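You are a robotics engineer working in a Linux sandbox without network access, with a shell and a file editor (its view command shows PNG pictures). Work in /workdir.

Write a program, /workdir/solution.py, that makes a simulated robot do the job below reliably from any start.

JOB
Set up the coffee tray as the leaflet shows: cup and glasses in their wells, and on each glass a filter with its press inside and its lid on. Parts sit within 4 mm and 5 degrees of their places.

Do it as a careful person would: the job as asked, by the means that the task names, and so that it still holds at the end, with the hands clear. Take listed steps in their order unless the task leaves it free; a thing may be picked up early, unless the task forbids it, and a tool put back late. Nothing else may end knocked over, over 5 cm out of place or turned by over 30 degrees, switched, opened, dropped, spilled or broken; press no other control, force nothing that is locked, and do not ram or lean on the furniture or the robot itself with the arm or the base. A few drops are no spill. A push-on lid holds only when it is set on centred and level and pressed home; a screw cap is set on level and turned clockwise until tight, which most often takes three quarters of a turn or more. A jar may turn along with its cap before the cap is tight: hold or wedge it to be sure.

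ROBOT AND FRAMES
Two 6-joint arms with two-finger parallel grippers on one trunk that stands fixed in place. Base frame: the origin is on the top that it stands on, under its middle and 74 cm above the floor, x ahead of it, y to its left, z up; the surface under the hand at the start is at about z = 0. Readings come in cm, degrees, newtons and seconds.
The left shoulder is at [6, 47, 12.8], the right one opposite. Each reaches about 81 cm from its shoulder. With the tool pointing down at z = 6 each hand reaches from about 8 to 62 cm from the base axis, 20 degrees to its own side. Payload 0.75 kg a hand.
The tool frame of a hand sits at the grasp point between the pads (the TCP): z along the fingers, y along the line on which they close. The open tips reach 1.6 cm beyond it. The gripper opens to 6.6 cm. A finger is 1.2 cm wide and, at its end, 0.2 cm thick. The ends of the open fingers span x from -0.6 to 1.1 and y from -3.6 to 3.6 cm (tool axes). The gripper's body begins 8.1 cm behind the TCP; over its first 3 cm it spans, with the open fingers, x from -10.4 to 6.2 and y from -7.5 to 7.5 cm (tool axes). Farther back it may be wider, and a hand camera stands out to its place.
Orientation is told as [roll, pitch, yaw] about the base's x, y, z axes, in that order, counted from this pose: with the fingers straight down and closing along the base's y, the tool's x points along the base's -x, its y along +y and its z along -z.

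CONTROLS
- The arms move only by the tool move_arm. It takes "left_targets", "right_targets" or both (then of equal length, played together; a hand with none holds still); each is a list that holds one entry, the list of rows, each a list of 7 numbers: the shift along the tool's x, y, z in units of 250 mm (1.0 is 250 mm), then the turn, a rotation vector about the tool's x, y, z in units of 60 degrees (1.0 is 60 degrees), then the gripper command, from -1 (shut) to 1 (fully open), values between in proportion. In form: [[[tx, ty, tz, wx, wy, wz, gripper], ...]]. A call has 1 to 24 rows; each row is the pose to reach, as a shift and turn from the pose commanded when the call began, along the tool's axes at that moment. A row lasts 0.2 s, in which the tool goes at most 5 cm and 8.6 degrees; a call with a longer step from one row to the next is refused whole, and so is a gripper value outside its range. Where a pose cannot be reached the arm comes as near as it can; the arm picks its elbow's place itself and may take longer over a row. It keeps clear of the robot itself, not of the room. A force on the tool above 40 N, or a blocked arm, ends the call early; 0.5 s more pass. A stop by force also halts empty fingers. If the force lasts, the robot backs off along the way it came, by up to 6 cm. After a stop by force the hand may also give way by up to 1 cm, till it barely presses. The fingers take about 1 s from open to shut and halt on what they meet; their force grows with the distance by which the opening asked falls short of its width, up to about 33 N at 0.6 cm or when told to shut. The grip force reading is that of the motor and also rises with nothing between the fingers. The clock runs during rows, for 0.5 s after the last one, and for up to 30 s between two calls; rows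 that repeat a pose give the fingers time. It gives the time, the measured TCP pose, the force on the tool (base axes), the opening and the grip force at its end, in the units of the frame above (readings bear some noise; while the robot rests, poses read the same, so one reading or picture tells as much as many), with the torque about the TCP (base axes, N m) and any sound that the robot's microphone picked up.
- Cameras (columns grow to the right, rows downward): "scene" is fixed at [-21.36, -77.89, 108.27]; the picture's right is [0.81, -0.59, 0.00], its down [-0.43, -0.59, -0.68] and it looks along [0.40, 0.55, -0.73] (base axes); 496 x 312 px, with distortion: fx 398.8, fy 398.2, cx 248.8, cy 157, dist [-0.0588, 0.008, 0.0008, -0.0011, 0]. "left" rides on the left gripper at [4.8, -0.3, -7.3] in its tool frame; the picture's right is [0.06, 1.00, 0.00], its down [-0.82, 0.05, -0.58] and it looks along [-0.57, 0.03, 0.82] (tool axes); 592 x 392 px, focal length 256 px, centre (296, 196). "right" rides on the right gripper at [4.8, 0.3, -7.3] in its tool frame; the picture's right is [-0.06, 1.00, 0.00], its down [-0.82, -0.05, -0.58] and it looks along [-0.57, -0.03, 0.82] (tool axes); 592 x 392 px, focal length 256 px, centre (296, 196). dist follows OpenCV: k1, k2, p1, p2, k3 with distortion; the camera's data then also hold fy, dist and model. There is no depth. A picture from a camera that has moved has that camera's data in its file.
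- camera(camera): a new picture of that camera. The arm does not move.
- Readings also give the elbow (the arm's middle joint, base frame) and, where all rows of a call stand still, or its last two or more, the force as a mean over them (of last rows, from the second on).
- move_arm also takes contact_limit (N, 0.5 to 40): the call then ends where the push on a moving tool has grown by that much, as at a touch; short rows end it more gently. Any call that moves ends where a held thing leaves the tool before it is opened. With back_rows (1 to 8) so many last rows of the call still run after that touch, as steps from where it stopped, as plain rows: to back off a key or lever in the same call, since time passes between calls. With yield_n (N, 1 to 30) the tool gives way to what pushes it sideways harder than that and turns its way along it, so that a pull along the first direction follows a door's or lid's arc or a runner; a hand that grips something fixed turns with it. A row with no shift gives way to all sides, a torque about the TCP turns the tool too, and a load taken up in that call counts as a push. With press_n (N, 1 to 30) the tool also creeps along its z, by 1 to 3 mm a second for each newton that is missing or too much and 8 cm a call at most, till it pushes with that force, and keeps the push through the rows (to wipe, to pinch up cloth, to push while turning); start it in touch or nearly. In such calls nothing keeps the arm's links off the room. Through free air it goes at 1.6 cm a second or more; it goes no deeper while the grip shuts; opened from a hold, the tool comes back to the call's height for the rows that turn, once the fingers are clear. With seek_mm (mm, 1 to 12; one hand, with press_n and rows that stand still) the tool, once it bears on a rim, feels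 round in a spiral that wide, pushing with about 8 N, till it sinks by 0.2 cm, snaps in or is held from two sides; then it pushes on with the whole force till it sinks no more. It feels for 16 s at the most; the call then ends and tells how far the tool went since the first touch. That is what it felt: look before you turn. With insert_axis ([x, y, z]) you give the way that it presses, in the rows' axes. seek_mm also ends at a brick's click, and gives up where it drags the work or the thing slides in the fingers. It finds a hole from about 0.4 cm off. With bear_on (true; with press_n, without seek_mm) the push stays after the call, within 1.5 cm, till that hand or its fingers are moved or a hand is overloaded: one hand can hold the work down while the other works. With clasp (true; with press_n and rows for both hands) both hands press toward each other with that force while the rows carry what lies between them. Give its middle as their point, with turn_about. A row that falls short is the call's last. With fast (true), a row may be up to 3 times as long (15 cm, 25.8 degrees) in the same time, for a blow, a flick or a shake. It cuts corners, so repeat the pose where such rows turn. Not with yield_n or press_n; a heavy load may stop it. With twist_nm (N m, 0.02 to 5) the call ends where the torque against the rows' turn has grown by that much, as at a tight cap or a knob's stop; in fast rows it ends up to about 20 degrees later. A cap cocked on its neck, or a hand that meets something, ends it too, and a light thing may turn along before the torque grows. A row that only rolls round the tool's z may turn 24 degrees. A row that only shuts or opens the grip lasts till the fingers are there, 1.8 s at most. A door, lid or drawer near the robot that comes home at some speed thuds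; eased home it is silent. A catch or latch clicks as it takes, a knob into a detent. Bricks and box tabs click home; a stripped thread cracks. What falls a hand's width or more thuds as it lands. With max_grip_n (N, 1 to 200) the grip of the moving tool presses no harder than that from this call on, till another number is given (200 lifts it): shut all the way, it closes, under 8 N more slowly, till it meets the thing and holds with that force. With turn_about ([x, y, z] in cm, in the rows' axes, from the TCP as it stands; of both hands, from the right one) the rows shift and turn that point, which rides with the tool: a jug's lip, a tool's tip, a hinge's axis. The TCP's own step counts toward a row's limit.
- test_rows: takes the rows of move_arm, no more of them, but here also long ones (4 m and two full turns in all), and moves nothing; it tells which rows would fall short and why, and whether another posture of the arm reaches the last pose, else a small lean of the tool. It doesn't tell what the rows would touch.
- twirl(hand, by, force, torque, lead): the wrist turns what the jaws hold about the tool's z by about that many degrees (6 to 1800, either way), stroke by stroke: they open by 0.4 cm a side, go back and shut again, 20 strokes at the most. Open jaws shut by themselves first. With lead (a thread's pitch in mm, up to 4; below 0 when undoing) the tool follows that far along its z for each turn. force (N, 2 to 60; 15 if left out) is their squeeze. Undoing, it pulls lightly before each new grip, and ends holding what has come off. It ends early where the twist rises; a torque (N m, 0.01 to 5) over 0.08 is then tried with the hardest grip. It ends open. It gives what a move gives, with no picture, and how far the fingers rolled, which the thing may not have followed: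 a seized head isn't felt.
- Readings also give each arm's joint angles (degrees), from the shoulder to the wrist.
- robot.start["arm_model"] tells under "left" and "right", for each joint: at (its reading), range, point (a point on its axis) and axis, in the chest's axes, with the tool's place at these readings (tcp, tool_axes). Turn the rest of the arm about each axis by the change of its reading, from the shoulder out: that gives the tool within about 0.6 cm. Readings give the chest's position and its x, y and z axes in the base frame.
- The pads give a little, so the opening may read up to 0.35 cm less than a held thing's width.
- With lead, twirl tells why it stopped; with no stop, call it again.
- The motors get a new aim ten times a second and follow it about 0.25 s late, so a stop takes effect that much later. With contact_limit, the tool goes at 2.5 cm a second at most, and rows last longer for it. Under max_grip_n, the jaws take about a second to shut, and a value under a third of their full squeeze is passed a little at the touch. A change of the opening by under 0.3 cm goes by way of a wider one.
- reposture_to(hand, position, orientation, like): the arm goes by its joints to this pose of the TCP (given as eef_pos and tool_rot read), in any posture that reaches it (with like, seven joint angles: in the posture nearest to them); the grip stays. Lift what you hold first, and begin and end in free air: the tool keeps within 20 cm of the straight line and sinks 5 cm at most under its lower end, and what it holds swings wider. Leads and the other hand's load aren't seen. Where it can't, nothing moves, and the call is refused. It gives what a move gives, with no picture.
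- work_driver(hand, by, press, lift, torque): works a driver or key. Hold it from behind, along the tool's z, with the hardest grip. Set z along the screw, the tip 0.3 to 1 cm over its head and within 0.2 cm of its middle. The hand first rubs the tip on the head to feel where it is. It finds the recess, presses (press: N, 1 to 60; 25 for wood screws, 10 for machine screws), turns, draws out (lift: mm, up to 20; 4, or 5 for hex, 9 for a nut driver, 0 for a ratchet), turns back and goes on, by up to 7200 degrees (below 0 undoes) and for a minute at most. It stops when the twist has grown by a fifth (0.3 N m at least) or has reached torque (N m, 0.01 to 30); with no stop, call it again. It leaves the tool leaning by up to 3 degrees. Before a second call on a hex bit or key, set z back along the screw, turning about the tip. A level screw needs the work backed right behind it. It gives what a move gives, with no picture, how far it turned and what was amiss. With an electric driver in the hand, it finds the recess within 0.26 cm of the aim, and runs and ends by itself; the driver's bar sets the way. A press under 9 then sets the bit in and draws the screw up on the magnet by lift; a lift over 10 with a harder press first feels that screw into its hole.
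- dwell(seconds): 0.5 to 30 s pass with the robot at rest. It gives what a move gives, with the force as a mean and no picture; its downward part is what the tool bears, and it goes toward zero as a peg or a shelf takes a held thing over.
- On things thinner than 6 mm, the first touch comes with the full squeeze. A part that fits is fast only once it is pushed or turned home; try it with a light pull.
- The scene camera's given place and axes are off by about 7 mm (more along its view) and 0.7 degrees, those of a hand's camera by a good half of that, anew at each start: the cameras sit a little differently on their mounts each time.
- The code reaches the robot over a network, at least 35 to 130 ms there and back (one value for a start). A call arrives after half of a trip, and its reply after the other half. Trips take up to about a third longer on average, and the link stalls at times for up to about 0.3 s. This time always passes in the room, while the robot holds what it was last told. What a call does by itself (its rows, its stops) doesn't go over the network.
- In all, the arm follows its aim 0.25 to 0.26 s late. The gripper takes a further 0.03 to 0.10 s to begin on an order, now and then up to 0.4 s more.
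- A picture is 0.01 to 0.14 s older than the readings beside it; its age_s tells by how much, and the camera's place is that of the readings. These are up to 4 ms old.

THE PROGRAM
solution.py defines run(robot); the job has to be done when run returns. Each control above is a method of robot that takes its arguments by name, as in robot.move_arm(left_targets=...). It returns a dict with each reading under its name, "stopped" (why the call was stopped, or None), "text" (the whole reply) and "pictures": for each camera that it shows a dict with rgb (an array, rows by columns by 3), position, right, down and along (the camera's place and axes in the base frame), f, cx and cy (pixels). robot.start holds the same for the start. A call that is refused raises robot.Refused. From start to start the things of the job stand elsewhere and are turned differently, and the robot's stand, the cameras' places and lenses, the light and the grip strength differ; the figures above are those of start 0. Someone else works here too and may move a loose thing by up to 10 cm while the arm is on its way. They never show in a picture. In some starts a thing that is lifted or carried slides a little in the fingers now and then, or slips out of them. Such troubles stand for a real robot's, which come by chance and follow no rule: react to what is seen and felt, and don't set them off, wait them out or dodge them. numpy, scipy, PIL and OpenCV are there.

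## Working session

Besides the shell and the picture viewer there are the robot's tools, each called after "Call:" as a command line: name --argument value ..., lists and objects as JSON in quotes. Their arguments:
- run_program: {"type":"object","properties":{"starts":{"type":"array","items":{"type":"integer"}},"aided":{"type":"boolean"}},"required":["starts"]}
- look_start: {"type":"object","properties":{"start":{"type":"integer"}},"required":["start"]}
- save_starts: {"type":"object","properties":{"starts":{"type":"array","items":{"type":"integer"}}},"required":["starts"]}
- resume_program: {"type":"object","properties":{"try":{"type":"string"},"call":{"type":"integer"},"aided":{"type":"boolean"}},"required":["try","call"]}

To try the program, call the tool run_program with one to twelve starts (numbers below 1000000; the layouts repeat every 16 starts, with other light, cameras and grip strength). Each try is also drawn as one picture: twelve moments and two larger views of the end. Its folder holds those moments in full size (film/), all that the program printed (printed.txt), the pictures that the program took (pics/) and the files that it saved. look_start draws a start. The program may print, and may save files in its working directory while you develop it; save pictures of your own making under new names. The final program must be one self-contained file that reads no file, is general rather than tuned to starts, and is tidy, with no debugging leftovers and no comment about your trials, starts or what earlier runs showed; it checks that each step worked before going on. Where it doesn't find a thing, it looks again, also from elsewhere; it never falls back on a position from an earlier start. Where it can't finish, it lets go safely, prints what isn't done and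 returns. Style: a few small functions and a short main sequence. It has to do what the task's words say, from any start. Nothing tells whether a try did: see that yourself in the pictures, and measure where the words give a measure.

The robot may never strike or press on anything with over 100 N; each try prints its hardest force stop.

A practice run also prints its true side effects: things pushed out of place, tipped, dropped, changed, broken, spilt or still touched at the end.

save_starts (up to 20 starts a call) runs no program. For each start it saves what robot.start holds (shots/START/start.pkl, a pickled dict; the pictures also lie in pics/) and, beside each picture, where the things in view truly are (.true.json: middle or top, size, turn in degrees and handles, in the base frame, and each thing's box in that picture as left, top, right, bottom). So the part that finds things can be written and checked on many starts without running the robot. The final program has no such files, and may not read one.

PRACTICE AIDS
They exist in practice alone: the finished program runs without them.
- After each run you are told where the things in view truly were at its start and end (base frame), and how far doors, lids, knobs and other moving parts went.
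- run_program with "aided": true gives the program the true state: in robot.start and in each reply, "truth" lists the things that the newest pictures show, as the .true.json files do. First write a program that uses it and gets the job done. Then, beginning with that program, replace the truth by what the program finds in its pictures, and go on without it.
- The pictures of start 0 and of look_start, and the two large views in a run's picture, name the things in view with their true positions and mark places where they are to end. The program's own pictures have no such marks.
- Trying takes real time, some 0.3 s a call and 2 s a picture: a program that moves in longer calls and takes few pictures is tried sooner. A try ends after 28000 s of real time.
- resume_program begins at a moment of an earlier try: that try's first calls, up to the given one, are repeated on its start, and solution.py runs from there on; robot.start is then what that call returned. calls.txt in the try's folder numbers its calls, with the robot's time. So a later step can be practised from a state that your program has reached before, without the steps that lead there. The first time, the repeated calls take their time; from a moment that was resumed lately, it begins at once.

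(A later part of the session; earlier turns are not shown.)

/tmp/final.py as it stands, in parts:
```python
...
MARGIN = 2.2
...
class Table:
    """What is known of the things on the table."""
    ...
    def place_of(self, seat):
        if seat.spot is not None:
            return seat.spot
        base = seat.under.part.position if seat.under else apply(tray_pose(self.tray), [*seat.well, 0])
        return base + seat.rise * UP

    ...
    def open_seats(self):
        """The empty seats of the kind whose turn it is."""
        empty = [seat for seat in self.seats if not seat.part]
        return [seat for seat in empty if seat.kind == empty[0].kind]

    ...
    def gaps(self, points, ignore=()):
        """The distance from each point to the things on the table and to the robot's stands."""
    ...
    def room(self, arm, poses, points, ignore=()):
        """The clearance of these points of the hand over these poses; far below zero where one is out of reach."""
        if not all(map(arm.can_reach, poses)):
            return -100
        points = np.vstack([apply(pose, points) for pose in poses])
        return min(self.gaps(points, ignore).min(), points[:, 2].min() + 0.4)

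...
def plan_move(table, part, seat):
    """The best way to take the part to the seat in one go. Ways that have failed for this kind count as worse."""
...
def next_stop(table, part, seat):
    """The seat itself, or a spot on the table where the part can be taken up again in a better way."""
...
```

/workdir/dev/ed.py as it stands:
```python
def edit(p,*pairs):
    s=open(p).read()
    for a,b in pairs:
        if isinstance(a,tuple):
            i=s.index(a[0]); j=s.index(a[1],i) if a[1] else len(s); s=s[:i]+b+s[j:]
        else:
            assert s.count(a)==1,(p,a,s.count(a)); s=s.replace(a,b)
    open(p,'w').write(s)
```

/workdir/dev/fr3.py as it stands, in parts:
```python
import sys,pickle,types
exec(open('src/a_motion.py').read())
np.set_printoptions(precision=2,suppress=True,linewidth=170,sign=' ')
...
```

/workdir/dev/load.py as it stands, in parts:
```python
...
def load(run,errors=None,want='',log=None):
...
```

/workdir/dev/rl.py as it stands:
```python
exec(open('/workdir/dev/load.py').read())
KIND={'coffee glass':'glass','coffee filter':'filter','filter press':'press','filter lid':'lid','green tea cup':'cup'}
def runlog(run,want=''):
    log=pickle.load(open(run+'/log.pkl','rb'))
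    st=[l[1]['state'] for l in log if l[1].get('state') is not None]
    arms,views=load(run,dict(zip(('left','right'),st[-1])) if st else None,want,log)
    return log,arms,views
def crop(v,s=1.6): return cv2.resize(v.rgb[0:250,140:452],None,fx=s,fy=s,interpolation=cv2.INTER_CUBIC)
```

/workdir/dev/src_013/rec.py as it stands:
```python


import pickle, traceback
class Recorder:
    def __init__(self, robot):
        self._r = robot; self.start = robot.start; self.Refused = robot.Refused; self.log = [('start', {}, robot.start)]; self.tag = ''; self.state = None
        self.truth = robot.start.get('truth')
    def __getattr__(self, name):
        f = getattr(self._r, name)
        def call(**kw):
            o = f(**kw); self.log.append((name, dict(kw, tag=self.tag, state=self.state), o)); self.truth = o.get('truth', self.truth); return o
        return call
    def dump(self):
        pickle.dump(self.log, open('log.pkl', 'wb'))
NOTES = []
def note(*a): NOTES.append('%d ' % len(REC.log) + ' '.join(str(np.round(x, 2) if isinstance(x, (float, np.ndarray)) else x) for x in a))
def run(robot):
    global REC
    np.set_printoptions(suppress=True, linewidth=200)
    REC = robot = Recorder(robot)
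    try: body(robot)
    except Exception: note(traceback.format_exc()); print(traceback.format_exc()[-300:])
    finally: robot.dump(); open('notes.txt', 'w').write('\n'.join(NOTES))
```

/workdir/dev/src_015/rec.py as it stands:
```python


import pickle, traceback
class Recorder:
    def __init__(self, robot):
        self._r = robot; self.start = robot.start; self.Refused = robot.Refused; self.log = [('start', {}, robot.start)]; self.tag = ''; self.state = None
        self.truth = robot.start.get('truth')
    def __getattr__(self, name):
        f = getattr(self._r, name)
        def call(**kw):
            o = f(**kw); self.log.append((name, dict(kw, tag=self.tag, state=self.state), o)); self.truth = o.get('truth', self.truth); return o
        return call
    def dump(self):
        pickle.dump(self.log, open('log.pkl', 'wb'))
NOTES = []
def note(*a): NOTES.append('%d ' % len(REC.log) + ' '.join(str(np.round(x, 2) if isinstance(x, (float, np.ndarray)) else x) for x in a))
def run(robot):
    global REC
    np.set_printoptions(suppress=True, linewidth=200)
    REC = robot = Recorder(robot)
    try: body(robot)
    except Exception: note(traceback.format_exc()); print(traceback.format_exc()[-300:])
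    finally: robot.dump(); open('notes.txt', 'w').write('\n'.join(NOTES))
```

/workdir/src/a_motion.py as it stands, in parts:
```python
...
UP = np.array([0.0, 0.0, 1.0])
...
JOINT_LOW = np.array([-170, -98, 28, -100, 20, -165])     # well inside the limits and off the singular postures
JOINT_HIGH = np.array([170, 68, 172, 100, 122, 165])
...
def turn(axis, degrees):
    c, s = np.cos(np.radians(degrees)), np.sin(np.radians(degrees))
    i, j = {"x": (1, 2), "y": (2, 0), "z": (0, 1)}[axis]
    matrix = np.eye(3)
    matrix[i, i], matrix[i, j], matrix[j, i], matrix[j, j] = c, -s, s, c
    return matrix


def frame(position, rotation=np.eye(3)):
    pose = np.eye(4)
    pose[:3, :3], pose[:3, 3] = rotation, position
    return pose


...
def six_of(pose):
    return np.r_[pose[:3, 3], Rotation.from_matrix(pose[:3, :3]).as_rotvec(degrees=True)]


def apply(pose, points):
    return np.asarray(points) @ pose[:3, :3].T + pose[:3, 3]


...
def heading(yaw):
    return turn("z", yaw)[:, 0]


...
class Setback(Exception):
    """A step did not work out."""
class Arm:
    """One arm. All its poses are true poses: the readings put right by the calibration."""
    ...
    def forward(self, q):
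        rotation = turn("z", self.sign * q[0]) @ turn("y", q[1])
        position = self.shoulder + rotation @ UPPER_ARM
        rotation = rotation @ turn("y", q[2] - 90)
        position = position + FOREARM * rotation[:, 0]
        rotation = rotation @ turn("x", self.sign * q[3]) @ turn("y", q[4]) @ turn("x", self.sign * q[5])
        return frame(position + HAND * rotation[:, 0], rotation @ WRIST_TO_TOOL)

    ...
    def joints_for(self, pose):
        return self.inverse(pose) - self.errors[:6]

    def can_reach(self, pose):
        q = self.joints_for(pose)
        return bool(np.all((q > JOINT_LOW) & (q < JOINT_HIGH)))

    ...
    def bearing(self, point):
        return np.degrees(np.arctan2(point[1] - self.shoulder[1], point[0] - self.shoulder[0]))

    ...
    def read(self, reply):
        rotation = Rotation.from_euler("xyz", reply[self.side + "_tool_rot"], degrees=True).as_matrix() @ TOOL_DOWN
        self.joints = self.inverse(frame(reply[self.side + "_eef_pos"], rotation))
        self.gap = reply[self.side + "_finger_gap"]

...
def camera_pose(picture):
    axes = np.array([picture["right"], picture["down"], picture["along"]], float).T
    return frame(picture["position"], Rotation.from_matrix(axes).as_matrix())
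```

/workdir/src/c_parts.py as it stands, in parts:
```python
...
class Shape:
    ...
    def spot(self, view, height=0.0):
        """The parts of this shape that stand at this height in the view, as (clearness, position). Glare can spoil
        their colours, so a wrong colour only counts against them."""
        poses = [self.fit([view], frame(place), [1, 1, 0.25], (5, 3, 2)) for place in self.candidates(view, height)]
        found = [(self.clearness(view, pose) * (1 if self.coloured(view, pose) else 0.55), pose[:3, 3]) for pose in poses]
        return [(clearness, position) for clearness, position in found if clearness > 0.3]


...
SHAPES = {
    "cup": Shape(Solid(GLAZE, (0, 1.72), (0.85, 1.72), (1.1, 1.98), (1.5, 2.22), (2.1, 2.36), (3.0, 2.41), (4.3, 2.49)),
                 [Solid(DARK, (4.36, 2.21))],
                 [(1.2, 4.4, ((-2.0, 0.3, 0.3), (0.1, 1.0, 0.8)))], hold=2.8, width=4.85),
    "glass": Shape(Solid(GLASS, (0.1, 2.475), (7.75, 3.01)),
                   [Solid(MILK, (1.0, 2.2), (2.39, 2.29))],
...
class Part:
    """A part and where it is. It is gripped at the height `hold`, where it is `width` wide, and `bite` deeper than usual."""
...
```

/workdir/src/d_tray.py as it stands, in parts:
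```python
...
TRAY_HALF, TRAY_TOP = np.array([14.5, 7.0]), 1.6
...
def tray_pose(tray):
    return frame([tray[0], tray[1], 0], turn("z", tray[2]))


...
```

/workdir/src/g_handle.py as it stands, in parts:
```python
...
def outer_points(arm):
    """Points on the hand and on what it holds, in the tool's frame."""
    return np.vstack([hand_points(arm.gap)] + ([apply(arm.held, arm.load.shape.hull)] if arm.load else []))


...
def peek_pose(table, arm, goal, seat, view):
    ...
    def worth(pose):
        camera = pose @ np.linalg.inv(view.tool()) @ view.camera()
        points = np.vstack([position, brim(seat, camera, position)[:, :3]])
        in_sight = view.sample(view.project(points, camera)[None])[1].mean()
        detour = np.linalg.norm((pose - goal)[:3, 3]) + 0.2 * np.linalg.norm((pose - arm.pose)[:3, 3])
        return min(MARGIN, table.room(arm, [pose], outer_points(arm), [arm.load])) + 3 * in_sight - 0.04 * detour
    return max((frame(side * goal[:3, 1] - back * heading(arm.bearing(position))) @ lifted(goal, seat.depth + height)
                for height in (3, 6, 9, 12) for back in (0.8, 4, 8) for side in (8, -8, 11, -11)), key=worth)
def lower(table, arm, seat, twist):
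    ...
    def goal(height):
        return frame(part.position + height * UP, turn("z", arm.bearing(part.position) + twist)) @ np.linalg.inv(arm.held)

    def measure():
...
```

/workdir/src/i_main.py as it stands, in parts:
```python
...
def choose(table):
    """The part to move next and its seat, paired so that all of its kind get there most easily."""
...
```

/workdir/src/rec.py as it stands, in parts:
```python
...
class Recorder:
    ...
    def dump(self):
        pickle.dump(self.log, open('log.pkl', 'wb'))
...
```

View /workdir/v.png

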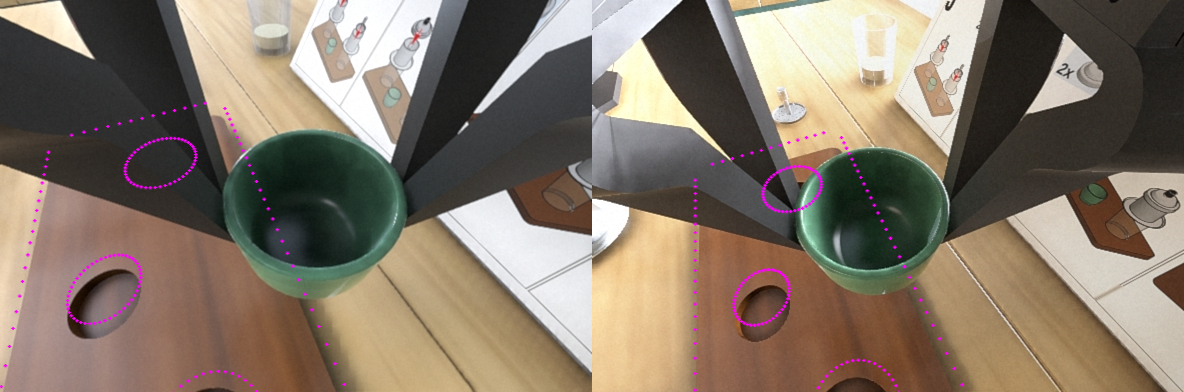

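```bash
cd /workdir; cat > /tmp/v.py <<'E'
exec(open('/workdir/dev/rl.py').read())
D=[]
for run in ['018_start24','020_start40','020_start41','020_start46','019_start32','020_start22']:
  log=pickle.load(open('runs/'+run+'/log.pkl','rb')); rb=types.SimpleNamespace(start=log[0][2]); arms={s:Arm(rb,s) for s in ('left','right')}
  for i,(n,kw,o) in enumerate(log):
    if n=='camera' and log[i-1][0]=='move_arm':
        a=arms[kw['camera']]; a.read(log[i-1][2]); p=o['pictures'][a.side]; d=six_of(np.linalg.inv(a.forward(a.joints)@a.mount)@camera_pose(p))
        D.append((np.linalg.norm(d[:3]),np.linalg.norm(d[3:]),run[-2:],i+1,kw['tag'],a.joints[2],o.get('time',0)-log[i-1][2]['time'],p['age_s']))
  if '40' in run: print(list(log[i][2].keys())[:4],[list(l[2].keys()) for l in log if l[0]=='camera'][0])
  del log
print(np.percentile([d[0] for d in D],[50,90,99]),np.percentile([d[1] for d in D],[50,90,99]))
for d in sorted(D,reverse=True)[:14]: print('%.2f cm %.2f deg %s %d %s elbow %.0f dt %.2f age %.2f'%d)
E
python3 /tmp/v.py
```

```text
['stopped', 'text', 'time', 'left_eef_pos'] ['stopped', 'text', 'taken', 'truth', 'pictures']
[ 0.05  0.09  0.13] [ 0.09  0.15  0.22]
0.23 cm 0.37 deg 32 127 over glass elbow 11 dt -176.70 age 0.04
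0.19 cm 0.50 deg 40 80 peek cup elbow 25 dt -121.10 age 0.03
0.18 cm 0.15 deg 32 129 over glass elbow 11 dt -179.10 age 0.02
0.16 cm 0.12 deg 32 131 over glass elbow 19 dt -181.70 age 0.03
0.15 cm 0.14 deg 32 57 survey elbow 63 dt -75.20 age 0.03
0.14 cm 0.24 deg 32 470 circle elbow 60 dt -645.30 age 0.04
0.14 cm 0.17 deg 24 30 survey elbow 83 dt -40.30 age 0.03
0.14 cm 0.10 deg 32 176 again elbow 97 dt -237.00 age 0.04
0.13 cm 0.07 deg 32 140 putting glass elbow 52 dt -190.80 age 0.02
0.13 cm 0.22 deg 24 540 circle elbow 38 dt -768.10 age 0.04
0.13 cm 0.16 deg 24 518 circle elbow 42 dt -725.80 age 0.05
0.13 cm 0.19 deg 32 203 circle elbow 59 dt -283.70 age 0.01
0.13 cm 0.21 deg 22 363 circle elbow 44 dt -533.70 age 0.05
0.12 cm 0.29 deg 24 193 over cup elbow 42 dt -280.80 age 0.02
```

```bash
cd /workdir; cat > /tmp/e.py <<'E'
exec(open('dev/ed.py').read())
edit('src/a_motion.py',
('''    def can_reach(self, pose):
        q = self.joints_for(pose)
        return bool(np.all((q > JOINT_LOW) & (q < JOINT_HIGH)))''','''    def can_reach(self, pose, slack=0):
        q = self.joints_for(pose)
        return bool(np.all((q > JOINT_LOW - slack) & (q < JOINT_HIGH + slack)))'''))
edit('src/g_handle.py',
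('''        return min(MARGIN, table.room(arm, [pose], outer_points(arm), [arm.load])) + 3 * in_sight - 0.04 * detour
''','''        stretch = max(42 - arm.joints_for(pose)[2], 0)          # with a straight elbow the readings are poor
        return min(MARGIN, table.room(arm, [pose], outer_points(arm), [arm.load])) + 3 * in_sight - 0.04 * (detour + stretch)
'''),
('''        return frame(part.position + height * UP, turn("z", arm.bearing(part.position) + twist)) @ np.linalg.inv(arm.held)
''','''        pose = frame(part.position + height * UP, turn("z", arm.bearing(part.position) + twist)) @ np.linalg.inv(arm.held)
        if not arm.can_reach(pose, 10):
            raise Setback(f"the {part.kind} has turned too far in the fingers")
        return pose
'''))
E
python3 /tmp/e.py; cat > dev/lay.py <<'E'
exec(open('/workdir/dev/rl.py').read())
L={}
for f in glob.glob('dev/surveys/*.pkl'):
    s=int(f.split('/')[-1][:-4])
    if s%16 in L or s in (20,22): continue
    log,st=pickle.load(open(f,'rb')); T={}
    for l in log:
        for t in l[2].get('truth',[]): T.setdefault((t['name'],round(t['centre'][0]/2),round(t['centre'][1]/2)),t)
    L[s%16]=(list(T.values()),{k:v for k,v in log[0][2].items() if k!='truth'} if s%16==0 else None,log[0][2]['arm_model']['left']['point'][1])
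pickle.dump(L,open('dev/layouts.pkl','wb'))
R={'glass':3.0,'filter':4.15,'press':2.25,'lid':2.95,'cup':2.5}
for s,(T,_,sh) in sorted(L.items()):
    P=[(KIND[t['name']],np.array(t['centre'][:2])) for t in T if t['name'] in KIND]; tr=[t for t in T if t['name']=='coffee tray'][0]; lf=[t for t in T if t['name']=='leaflet'][0]
    g=min(np.linalg.norm(a-b)-R[k]-R[j] for i,(k,a) in enumerate(P) for j,b in P[:i])
    gt=min((np.abs((a-tr['centre'][:2])@turn('z',tr['yaw'])[:2,:2])-TRAY_HALF).max()-R[k] for k,a in P)
    gl=min(max(-((a-lf['centre'][:2])@turn('z',lf['yaw']+90)[:2,:2])[0],abs(((a-lf['centre'][:2])@turn('z',lf['yaw']+90)[:2,:2])[1])-21)-R[k] for k,a in P)
    r=[min(np.hypot(a[0]-sh[0],a[1]-sg*sh[1]) for sg in (1,-1)) for k,a in P]
    print(s,len(P),'shoulder',np.round(sh,1),'gap %.1f tray %.1f leaflet %.1f reach %.0f..%.0f'%(g,gt,gl,min(r),max(r)),'base %.0f'%min(np.hypot(*a) for k,a in P),'tray',tr['centre'][:2],tr['yaw'],'lf',lf['centre'][:2])
E
python3 dev/lay.py
```

```text
0 9 shoulder [  6.  47.   0.] gap 3.5 tray 4.2 leaflet 12.3 reach 27..52 base 28 tray [30.0, 1.4] -25.0 lf [66.7, 7.2]
1 9 shoulder [  6.  47.   0.] gap 3.7 tray 4.1 leaflet 14.6 reach 20..61 base 22 tray [30.9, -0.6] -86.0 lf [63.4, 5.2]
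2 9 shoulder [  6.  47.   0.] gap 4.2 tray 7.0 leaflet 6.4 reach 22..58 base 15 tray [37.8, -6.1] 162.0 lf [67.8, 3.8]
3 11 shoulder [  6.  47.   0.] gap -6.5 tray 6.5 leaflet 7.4 reach 21..49 base 14 tray [27.5, 7.2] 9.0 lf [59.7, 2.7]
4 9 shoulder [  6.  47.   0.] gap 4.9 tray 3.8 leaflet 11.9 reach 15..53 base 29 tray [42.3, -4.8] -86.0 lf [67.5, 4.5]
5 9 shoulder [  6.  47.   0.] gap 4.3 tray 2.6 leaflet 12.9 reach 18..58 base 19 tray [41.2, 2.0] -91.0 lf [68.9, 7.8]
6 9 shoulder [  6.  47.   0.] gap 5.1 tray 3.1 leaflet 12.3 reach 22..61 base 17 tray [34.9, 3.0] -91.0 lf [61.7, -2.5]
7 9 shoulder [  6.  47.   0.] gap 4.9 tray 4.0 leaflet 9.5 reach 14..61 base 18 tray [31.9, 3.1] -86.0 lf [63.1, -3.2]
8 9 shoulder [  6.  47.   0.] gap 3.6 tray 6.6 leaflet 6.3 reach 14..48 base 13 tray [31.2, 4.5] -96.0 lf [59.3, 3.8]
9 9 shoulder [  6.  47.   0.] gap 3.4 tray 2.5 leaflet 5.2 reach 25..49 base 11 tray [25.5, 3.5] -89.0 lf [59.2, 2.5]
10 9 shoulder [  6.  47.   0.] gap 3.6 tray 2.3 leaflet 13.4 reach 16..54 base 12 tray [33.1, -11.2] -98.0 lf [64.6, -18.1]
11 9 shoulder [  6.  47.   0.] gap 4.6 tray 5.6 leaflet 9.2 reach 18..50 base 12 tray [32.0, -4.7] -110.0 lf [59.4, -8.3]
12 9 shoulder [  6.  47.   0.] gap 5.3 tray 4.9 leaflet 14.3 reach 21..60 base 29 tray [23.5, -1.0] 54.0 lf [63.0, 4.6]
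13 9 shoulder [  6.  47.   0.] gap 7.6 tray 2.8 leaflet 10.8 reach 23..53 base 20 tray [41.1, -4.7] -93.0 lf [70.3, -6.9]
14 10 shoulder [  6.  47.   0.] gap 3.7 tray 6.7 leaflet 14.1 reach 30..51 base 22 tray [44.0, 8.0] -87.0 lf [68.1, -0.4]
15 9 shoulder [  6.  47.   0.] gap 7.9 tray 2.8 leaflet 8.3 reach 24..60 base 20 tray [33.6, -6.8] -89.0 lf [62.6, -13.2]
```

```bash
cd /workdir; cat > dev/t44.py <<'E'
# the planner on random layouts
exec(open('/workdir/dev/rl.py').read()); exec(open('/workdir/src/i_main.py').read())
note=lambda *a:None
L=pickle.load(open('dev/layouts.pkl','rb')); rb=types.SimpleNamespace(start=L[0][1])
POS=np.array([t['centre'][:2] for T,_,_ in L.values() for t in T if t['name'] in KIND and KIND[t['name']]!='cup']); POS=np.vstack([POS,POS*[1,-1]])
CUP=np.array([t['centre'][:2] for T,_,_ in L.values() for t in T if KIND.get(t['name'])=='cup'])
def layout(seed):
    rng=np.random.default_rng(seed); t=Table([Arm(rb,s) for s in ('left','right')])
    while True:
        t.tray=np.array([rng.uniform(23,45),rng.uniform(-11,9),rng.normal(-90,9) if rng.random()<.6 else rng.uniform(-180,180)])
        t.leaflet=np.array([rng.uniform(50,61),np.clip(t.tray[1]+rng.normal(0,6),-18,10),rng.uniform(-9,9)])
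        c=apply(tray_pose(t.tray),[[a*14.5,b*7,0] for a in (1,-1) for b in (1,-1)])
        if apply(np.linalg.inv(tray_pose(t.leaflet)),c)[:,0].max()<-4 and np.hypot(c[:,0],c[:,1]).min()>9: break
    def ok(p,kind,gap,ig=()):
        r=min(np.hypot(*(p-a.shoulder)[:2]) for a in t.arms)
        return 14<r<62 and p[0]>4 and abs(p[1])<52 and np.hypot(*p[:2])>11 and t.gaps(p[None]+.01*UP,ig)[0]>SHAPES[kind].radius+gap
    for kind,side in [('cup',0)]+[(k,s) for s in (1,-1) for k in ('glass','filter','press','lid')]:
        while True:
            p=np.r_[rng.choice(CUP if kind=='cup' else POS)+rng.normal(0,4,2),0]
            if (p[1]*side>=0 or abs(p[1])<14) and ok(p,kind,2.5 if rng.random()<.3 else 3.5): t.parts.append(Part(kind,p)); break
    return t,rng,ok
if __name__=='__main__':
  for seed in (range(*map(int,sys.argv[1].split(':'))) if ':' in sys.argv[1] else map(int,sys.argv[1].split(','))):
    t,rng,ok=layout(seed); out=[]; bad=False; moved=rng.integers(12); n=0; t0=time.time(); worst=0; room=9
    while t.open_seats() and n<14:
        part,seat=choose(t)
        if n==moved:
            for _ in range(30):
                p=part.position+rng.uniform(5,10)*heading(rng.uniform(0,360))
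                if ok(p,part.kind,1.5,[part]): part.position=p; break
            part,seat=choose(t)
        n+=1; stop=next_stop(t,part,seat); plan=plan_move(t,part,stop)
        if plan.arm is None: out.append('FAIL %s %s moved=%s'%(part.kind,part.position[:2],n-1==moved)); break
        if stop is not seat: out.append('relay %s %s->%s'%(part.kind,part.position[:2],stop.spot[:2]))
        worst=max(worst,plan.cost)
        part.position=t.place_of(stop)
        if stop is seat: part.seat,seat.part=seat,part
    print(seed,'ok' if not t.open_seats() else 'NO','worst %.1f'%worst,t.tray,out,'%.0fs'%(time.time()-t0),flush=True)
E
(timeout 560 python3 dev/t44.py 0:150 > /tmp/a.txt 2>&1 & timeout 560 python3 dev/t44.py 150:300 > /tmp/b.txt 2>&1; wait); cat /tmp/a.txt /tmp/b.txt | wc -l; cat /tmp/a.txt /tmp/b.txt | grep -v ' \[\] ' | cut -c1-170
```

```text
300
16 ok worst 2.6 [ 35.47  -2.39 -80.72] ['relay press [ 45.98  24.2 ]->[ 20.   8.]'] 2s
19 ok worst 2.3 [ 32.25   7.52 -95.56] ['relay lid [ 18.45 -27.37]->[12. -8.]'] 3s
22 ok worst 2.3 [ 31.06  -7.01 -95.6 ] ['relay lid [ 45.71  39.74]->[ 20.   8.]'] 2s
42 ok worst 4.2 [ 40.29  -8.44 -82.09] ['relay press [  8.4  29.9]->[ 16.  24.]'] 3s
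46 ok worst 5.0 [ 42.92  -9.46 -83.43] ['relay lid [ 37.08  21.98]->[ 20.   8.]'] 2s
67 ok worst 2.9 [ 32.12  -8.46 -93.38] ['relay lid [ 26.34  23.08]->[ 20.   8.]'] 3s
72 ok worst 8.6 [  41.43  -10.87 -105.18] ['relay filter [ 20.64  34.33]->[ 24.  12.]'] 3s
92 ok worst 8.8 [  36.22   -9.48 -102.14] ['relay press [ 18.02  34.59]->[ 12.  16.]'] 4s
93 ok worst 3.3 [ 44.68  -0.14 -84.31] ['relay press [ 13.45 -31.45]->[ 16. -28.]'] 4s
108 ok worst 7.6 [  44.98   -7.25 -103.83] ['relay lid [ 10.48  27.88]->[ 16.  20.]'] 3s
115 ok worst 2.8 [ 32.01  -6.65 -87.13] ['relay filter [ 53.29  11.63]->[12. -8.]'] 1s
147 ok worst 2.4 [ 24.4    8.11 -84.39] ['relay lid [ 39.9  -23.14]->[ 40.   0.]'] 2s
237 ok worst 3.3 [ 33.51  -9.32 -93.02] ['relay lid [ 11.69  24.5 ]->[ 20.   4.]'] 3s
265 ok worst 2.4 [29.94 -9.21 83.42] ['relay lid [ 21.26  31.81]->[ 16.  12.]'] 2s
```

```bash
cd /workdir && ls && ls src dev && wc -l src/*.py && cat build.sh final.py
```

```text
build.sh
dev
final.py
m_left.png
m_right.png
m_scene.png
pics
runs
shots
solution.py
src
start0
v.png
dev:
ba.py
base.py
bias.py
cal1.py
cal2.pkl
cal2.py
cal3.py
cases
collect.py
cs.py
e1.py
e2.py
e3.py
e4.py
e5.py
e6.py
e7.py
ed.py
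err1.pkl
err2.pkl
ev.py
fing.py
fr.py
fr2.py
fr3.py
hov.py
ih.py
lay.py
layouts.pkl
load.py
mk2.py
mk3.py
mk_cases.py
mv.py
nt.sh
prof.py
pv.py
rl.py
slides.py
src_012
src_013
src_015
story.py
surveys
t1.py
t2.py
t20.py
t21.py
t22.py
t23.py
t24.py
t25.py
t26.py
t27.py
t3.py
t30.py
t31.py
t32.py
t33.py
t34.py
t35.py
t36.py
t37.py
t38.py
t39.py
t4.py
t40.py
t41.py
t42.py
t43.py
t44.py
t5.py
t6.py
t7.py
t8.py
tr.py
vis.py

src:
a_motion.py
b_vision.py
c_parts.py
d_tray.py
e_room.py
f_survey.py
g_handle.py
h_rescue.py
i_main.py
rec.py
  195 src/a_motion.py
  131 src/b_vision.py
  218 src/c_parts.py
  115 src/d_tray.py
  162 src/e_room.py
  107 src/f_survey.py
  216 src/g_handle.py
  188 src/h_rescue.py
   77 src/i_main.py
   37 src/rec.py
 1446 total
cd /workdir; cat src/[a-i]_*.py src/rec.py > solution.py
"""Builds the program without the logging."""
import glob, re, sys
text = ''.join(open(f).read() for f in sorted(glob.glob('/workdir/src/[a-i]_*.py')))
text = re.sub(r'(?m)^ *(note\(|\S*robot\.(tag|table|state) = |\S*robot\.carrying\().*\n', '', text)
open(sys.argv[1], 'w').write(text)
```

```bash
cd /workdir && cat src/a_motion.py src/b_vision.py
```

```text
from collections import namedtuple
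from itertools import product

import cv2
import numpy as np
from scipy.optimize import least_squares
from scipy.spatial.transform import Rotation

# ---------------------------------------------------------------- geometry (cm, degrees)

UP = np.array([0.0, 0.0, 1.0])
TOOL_DOWN = np.diag([-1.0, 1.0, -1.0])
WRIST_TO_TOOL = np.array([[0.0, 0.0, 1.0], [0.0, 1.0, 0.0], [-1.0, 0.0, 0.0]])
UPPER_ARM, FOREARM, HAND = np.array([6.0, 0.0, 30.0]), 30.0, 20.0
JOINT_LOW = np.array([-170, -98, 28, -100, 20, -165])     # well inside the limits and off the singular postures
JOINT_HIGH = np.array([170, 68, 172, 100, 122, 165])
OPEN_GAP = 6.6


def turn(axis, degrees):
    c, s = np.cos(np.radians(degrees)), np.sin(np.radians(degrees))
    i, j = {"x": (1, 2), "y": (2, 0), "z": (0, 1)}[axis]
    matrix = np.eye(3)
    matrix[i, i], matrix[i, j], matrix[j, i], matrix[j, j] = c, -s, s, c
    return matrix


def frame(position, rotation=np.eye(3)):
    pose = np.eye(4)
    pose[:3, :3], pose[:3, 3] = rotation, position
    return pose


def nudge(six):
    """The pose made of a shift and a rotation vector."""
    return frame(six[:3], cv2.Rodrigues(np.radians(six[3:]))[0])


def six_of(pose):
    return np.r_[pose[:3, 3], Rotation.from_matrix(pose[:3, :3]).as_rotvec(degrees=True)]


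def apply(pose, points):
    return np.asarray(points) @ pose[:3, :3].T + pose[:3, 3]


def lifted(pose, height):
    return frame(height * UP) @ pose


def tilt(pose):
    return np.degrees(np.arccos(np.clip(pose[2, 2], -1, 1)))


def tool_pose(position, yaw, lean=0.0):
    """Fingers closing level, the camera facing `yaw`, the fingertips leaning ahead by `lean`."""
    return frame(position, turn("z", yaw) @ turn("y", -lean) @ TOOL_DOWN)


def heading(yaw):
    return turn("z", yaw)[:, 0]


def wrap(degrees):
    return (degrees + 180) % 360 - 180


# ---------------------------------------------------------------- the arms

class Setback(Exception):
    """A step did not work out."""


class Arm:
    """One arm. All its poses are true poses: the readings put right by the calibration."""

    def __init__(self, robot, side):
        self.robot, self.side, self.sign = robot, side, 1 if side == "right" else -1
        start = robot.start
        self.shoulder = np.add(start["chest position"], start["arm_model"][side]["point"][1])
        self.errors = np.zeros(12)        # joint offsets, then the camera's shift and turn on its mount
        self.gap_asked = OPEN_GAP
        self.load, self.held = None, None      # the part in the fingers, and its pose in the tool's frame
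        self.read(start)
        self.mount = np.linalg.inv(self.forward(self.joints)) @ camera_pose(start["pictures"][side])

    def forward(self, q):
        rotation = turn("z", self.sign * q[0]) @ turn("y", q[1])
        position = self.shoulder + rotation @ UPPER_ARM
        rotation = rotation @ turn("y", q[2] - 90)
        position = position + FOREARM * rotation[:, 0]
        rotation = rotation @ turn("x", self.sign * q[3]) @ turn("y", q[4]) @ turn("x", self.sign * q[5])
        return frame(position + HAND * rotation[:, 0], rotation @ WRIST_TO_TOOL)

    def inverse(self, pose):
        wrist = pose[:3, 3] - HAND * pose[:3, 2] - self.shoulder
        upper, span = np.linalg.norm(UPPER_ARM), np.linalg.norm(wrist)
        cosines = [(span ** 2 - upper ** 2 - FOREARM ** 2) / (2 * upper * FOREARM),
                   (span ** 2 + upper ** 2 - FOREARM ** 2) / (2 * upper * span)]
        bend, lift = np.degrees(np.arccos(np.clip(cosines, -1, 1)))
        swing, drop, crook = np.degrees(np.arctan2([wrist[1], np.hypot(*wrist[:2]), UPPER_ARM[0]],
                                                   [wrist[0], wrist[2], UPPER_ARM[2]]))
        m = (turn("z", swing) @ turn("y", drop - lift + bend - 90)).T @ pose[:3, :3] @ WRIST_TO_TOOL.T
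        roll, pitch, spin = np.degrees(np.arctan2([m[1, 0], np.hypot(*m[1:, 0]), m[0, 1]], [-m[2, 0], m[0, 0], m[0, 2]]))
        return np.array([self.sign * swing, drop - lift - crook, bend + crook, self.sign * roll, pitch, self.sign * spin])

    def joints_for(self, pose):
        return self.inverse(pose) - self.errors[:6]

    def can_reach(self, pose, slack=0):
        q = self.joints_for(pose)
        return bool(np.all((q > JOINT_LOW - slack) & (q < JOINT_HIGH + slack)))

    @property
    def pose(self):
        return self.forward(self.joints + self.errors[:6])

    def bearing(self, point):
        return np.degrees(np.arctan2(point[1] - self.shoulder[1], point[0] - self.shoulder[0]))

    def station(self, bearing, radius, height, twist=0.0, lean=0.0):
        """A pose given round the shoulder; `twist` is the yaw counted from the bearing."""
        return tool_pose(np.r_[(self.shoulder + radius * heading(bearing))[:2], height], bearing + twist, lean)

    def polar(self, pose):
        position, bearing = pose[:3, 3], self.bearing(pose[:3, 3])
        yaw = np.degrees(np.arctan2(-pose[0, 1], pose[1, 1]))
        lean = np.degrees(np.arctan2(-pose[2, 0], -pose[2, 2]))
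        return np.array([bearing, np.hypot(*(position - self.shoulder)[:2]), position[2], wrap(yaw - bearing), lean])

    def read(self, reply):
        rotation = Rotation.from_euler("xyz", reply[self.side + "_tool_rot"], degrees=True).as_matrix() @ TOOL_DOWN
        self.joints = self.inverse(frame(reply[self.side + "_eef_pos"], rotation))
        self.gap = reply[self.side + "_finger_gap"]

    def play(self, poses):
        """Go through these poses, a row each, or several where the step is long."""
        while poses:
            here, rows = np.linalg.inv(self.forward(self.joints)), [np.zeros(6)]
            while poses and len(rows) < 18:
                step = six_of(here @ self.forward(self.joints_for(poses[0])))
                share = max(np.linalg.norm((step - rows[-1])[:3]) / 4.5, np.linalg.norm((step - rows[-1])[3:]) / 7.8, 1)
                rows.append(rows[-1] + (step - rows[-1]) / share)
                poses = poses[1:] if share == 1 else poses
            grip = 2 * self.gap_asked / OPEN_GAP - 1
            rows = [[*(row / np.repeat([25, 60], 3)).tolist(), float(grip)] for row in rows[1:]]
            try:
                reply = self.robot.move_arm(**{self.side + "_targets": [rows]})
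            except self.robot.Refused as refusal:
                raise Setback(f"the {self.side} arm refused a move: {refusal}")
            self.read(reply)
            if self.load and self.gap < self.load.width - 0.6:
                lost, self.load = self.load, None
                raise Setback(f"the {lost.kind} slipped out of the fingers")
            if reply["stopped"]:
                raise Setback(f"the {self.side} arm was stopped: {reply['stopped']}")

    def arc(self, start, goal):
        """Poses along an eased arc round the shoulder, a row apart."""
        a, b = self.polar(start), self.polar(goal)
        travel = np.hypot(np.radians(b[0] - a[0]) * max(a[1], b[1]), np.hypot(*(b - a)[1:3]))
        turning = np.hypot(b[0] + b[3] - a[0] - a[3], b[4] - a[4])
        count = int(max(travel / 3.5, turning / 6.5)) + 3
        speed = np.minimum(1, np.minimum(np.arange(count) + 1, count - np.arange(count)) / 2.5)
        return [self.station(*(a + share * (b - a))) for share in np.cumsum(speed) / speed.sum()]

    def travel(self, *stops):
        self.play([pose for start, goal in zip((self.pose, *stops), stops) for pose in self.arc(start, goal)])

    def rise(self, height, pace=0.8):
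        self.play([lifted(self.pose, step) for step in np.linspace(0, height, int(abs(height) / pace) + 2)[1:]])

    def aside(self, goal):
        return turn("z", self.bearing(goal[:3, 3])) @ [-1.5, -1.5 * self.sign, 1.5]

    def swoop(self, goal, drop=1.5):
        """Come to `goal` from aside and above, the last `drop` straight down. All joints then slide the same
        way each time, so their friction repeats and the miss that one swoop reads is made good by the next."""
        offsets = [(drop + 1.5) * UP] * 2 + [drop * UP + share * self.aside(goal) for share in (1, 1, 2 / 3, 1 / 3)]
        offsets += [height * UP for height in np.linspace(drop, 0, int(drop / 0.5) + 1)]
        self.play([frame(offset) @ goal for offset in offsets])

    def grip(self, gap):
        self.gap_asked = gap
        self.play([self.pose] * 3)

    def look(self):
        view = View(self, self.robot.camera(camera=self.side)["pictures"][self.side])
        self.joints = view.joints
        return view


def camera_pose(picture):
    axes = np.array([picture["right"], picture["down"], picture["along"]], float).T
    return frame(picture["position"], Rotation.from_matrix(axes).as_matrix())


# ---------------------------------------------------------------- pictures

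LIGHT, GREY, GREEN = 0, 1, 2      # the layers of a picture: log brightness, log blue/red, log green/red
BY_FINGER, BY_THING = 1, 2        # what hides a pixel
EDGE_STRENGTH = 0.05
WIDE = (20, 14, 9, 5, 3, 2, 2)    # how far, in pixels, the rounds of a fit seek edges
FINGER = np.array([[-2.27, 0.61, -4.4], [-0.09, 0.01, 1.6], [0.9, 0.01, 1.59], [0.9, 0.17, 1.59], [1.42, 1.22, -0.91],
                   [-2.8, 0.7, -5.9], [2.2, 4.6, -3.0], [2.2, 4.6, -6.0]])      # corners; y counts from the pad


class View:
    """One picture of a hand camera."""

    def __init__(self, arm, picture):
        self.arm, self.gap = arm, arm.gap
        self.joints = arm.inverse(camera_pose(picture) @ np.linalg.inv(arm.mount))
        self.focal, self.centre = picture["f"], np.array([picture["cx"], picture["cy"]]) - 0.5
        self.rgb = picture["rgb"]
        red, green, blue = np.moveaxis(np.log(cv2.GaussianBlur(picture["rgb"].astype(np.float32), (0, 0), 0.7) + 12), 2, 0)
        self.layers = np.dstack([green, blue - red, green - red])
        self.hidden = np.zeros(red.shape, np.uint8)
        self.hide_fingers()

    def fingers(self):
        return [(FINGER + [0, self.gap / 2, 0]) * [1, side, 1] for side in (1, -1)]

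    def hide_fingers(self):
        self.hidden[:] = 0
        for corners in self.fingers():
            self.hide(apply(self.tool(), corners), 3, BY_FINGER)

    def tool(self, errors=None):
        return self.arm.forward(self.joints + (self.arm.errors if errors is None else errors)[:6])

    def camera(self, errors=None):
        return self.tool(errors) @ self.arm.mount @ nudge((self.arm.errors if errors is None else errors)[6:])

    def project(self, points, camera=None):
        camera = self.camera() if camera is None else camera
        local = (points - camera[:3, 3]) @ camera[:3, :3]
        return self.focal * local[..., :2] / np.maximum(local[..., 2:], 0.3) + self.centre

    def hide(self, points, margin, by=BY_THING):
        """Leave out what lies behind the convex body that these points span."""
        hull = cv2.convexHull(np.round(self.project(points)).astype(np.int32))
        cv2.fillConvexPoly(self.hidden, hull, by)
        cv2.polylines(self.hidden, [hull], True, by, 2 * margin)

    def before_fingers(self, points, camera):
        return apply(self.arm.mount @ np.linalg.inv(camera), points)[:, 2:] < 1.9

    def sample(self, pixels, before_fingers=False):
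        """The layers at these pixels, and whether each is in plain sight."""
        pixels = pixels.astype(np.float32)
        values = cv2.remap(self.layers, pixels, None, cv2.INTER_LINEAR, borderMode=cv2.BORDER_REPLICATE)
        return values, cv2.remap(self.hidden, pixels, None, cv2.INTER_NEAREST, borderValue=BY_THING) <= BY_FINGER * before_fingers

    def from_above(self, xs, ys, height):
        """The picture laid on the level plane at this height; rows go along y, columns along x."""
        return self.sample(self.project(np.dstack([*np.meshgrid(xs, ys), np.full((len(ys), len(xs)), height)])))

    def table_colour(self):
        values, seen = self.from_above(np.arange(0.0, 60), np.arange(-55.0, 55), 0)
        return np.median(values[seen], axis=0) if seen.any() else np.zeros(3)


# An outline is an array of rows [point, direction, contrast]. The contrast weighs the layers so that their sum
# grows from the left of the direction to its right, which for a ring is from the inside to the outside.

def ring(radius, height, contrast, centre=(0.0, 0.0), count=48):
    angles = np.linspace(0, 2 * np.pi, count, endpoint=False)
    c, s, zero = np.cos(angles), np.sin(angles), np.zeros(count)
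    return np.c_[centre[0] + radius * c, centre[1] + radius * s, zero + height, -s, c, zero, np.tile(contrast, (count, 1))]


def line(start, end, contrast, count):
    along = np.subtract(end, start) / np.linalg.norm(np.subtract(end, start))
    return np.c_[np.linspace(start, end, count), np.tile([*along, *contrast], (count, 1))]


def placed(outline, pose):
    return np.c_[apply(pose, outline[:, :3]), outline[:, 3:6] @ pose[:3, :3].T, outline[:, 6:]]


def trace(view, camera, outline):
    """The outline's pixels and its normals in the picture."""
    pixels = view.project(outline[:, :3], camera)
    along = view.project(outline[:, :3] + 0.01 * outline[:, 3:6], camera) - pixels
    return pixels, along[:, ::-1] * [-1, 1] / (np.linalg.norm(along, axis=1, keepdims=True) + 1e-9)


def find_edges(view, camera, outline, reach):
    """For each point of the outline the best edge within `reach` pixels: its pixel, normal, strength and visibility."""
    pixels, normals = trace(view, camera, outline)
    along = normals[:, ::-1] * [1, -1]
    steps = np.arange(-reach - 1.5, reach + 1.6, 0.5)
    lines = pixels[:, None] + steps[:, None] * normals[:, None]
    before_fingers = view.before_fingers(outline[:, :3], camera)
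    samples = [view.sample(lines + aside * along[:, None], before_fingers) for aside in (0, -1.2, 1.2)]
    profile = np.einsum("nsk,nk->ns", sum(values for values, _ in samples) / 3, outline[:, 6:])
    in_sight = samples[0][1]
    rise = np.where(in_sight[:, 4:] & in_sight[:, :-4], profile[:, 4:] - profile[:, :-4], 0)
    best = 1 + (rise * (1 - 0.4 * (steps[2:-2] / (reach + 0.5)) ** 2))[:, 1:-1].argmax(1)
    before, peak, after = (rise[np.arange(len(rise)), best + k] for k in (-1, 0, 1))
    offset = steps[2:-2][best] + 0.5 * np.clip((after - before) / (2 * np.maximum(2 * peak - before - after, 1e-6)), -1, 1)
    return pixels + offset[:, None] * normals, normals, peak, in_sight[:, len(steps) // 2]


def fit(sights, start, spread, reaches, prior=None):
    """Find the numbers x that lay outlines on the edges in pictures. `sights(x)` lists (view, camera pose, outline);
    `spread` is how far x is expected from `prior`. Returns x, how many points lie on an edge and how many are in sight."""
    def pixels(x):
        return np.vstack([view.project(outline[:, :3], camera) for view, camera, outline in sights(x)])
    x, spread = np.array(start, float), np.array(spread, float)
    prior = x.copy() if prior is None else prior
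    for reach in reaches:
        found = [find_edges(*sight, reach) for sight in sights(x) if len(sight[2])]
        if not found:
            return x, 0, 0
        edges, normals, strength, seen = map(np.concatenate, zip(*found))
        trust, base = seen * np.clip(strength / EDGE_STRENGTH - 0.5, 0, 1), pixels(x)
        slopes = np.array([((pixels(x + 1e-3 * unit) - base) * normals).sum(1) for unit in np.diag(spread)]).T * 1e3
        gaps, step = ((edges - base) * normals).sum(1), np.zeros(len(x))
        for scale in np.geomspace(reach, max(0.15 * reach, 0.4), 5):
            weights = trust / (1 + ((gaps - slopes @ step) / scale) ** 2) ** 2 / max(2 * scale, 1.5) ** 2
            step = np.linalg.solve(slopes.T @ (slopes * weights[:, None]) + np.eye(len(x)),
                                   slopes.T @ (weights * gaps) - (x - prior) / spread)
        x = x + step * spread
    return x, int(np.sum((np.abs(gaps - slopes @ step) < 0.8) & (trust > 0.5))), int(seen.sum())
```

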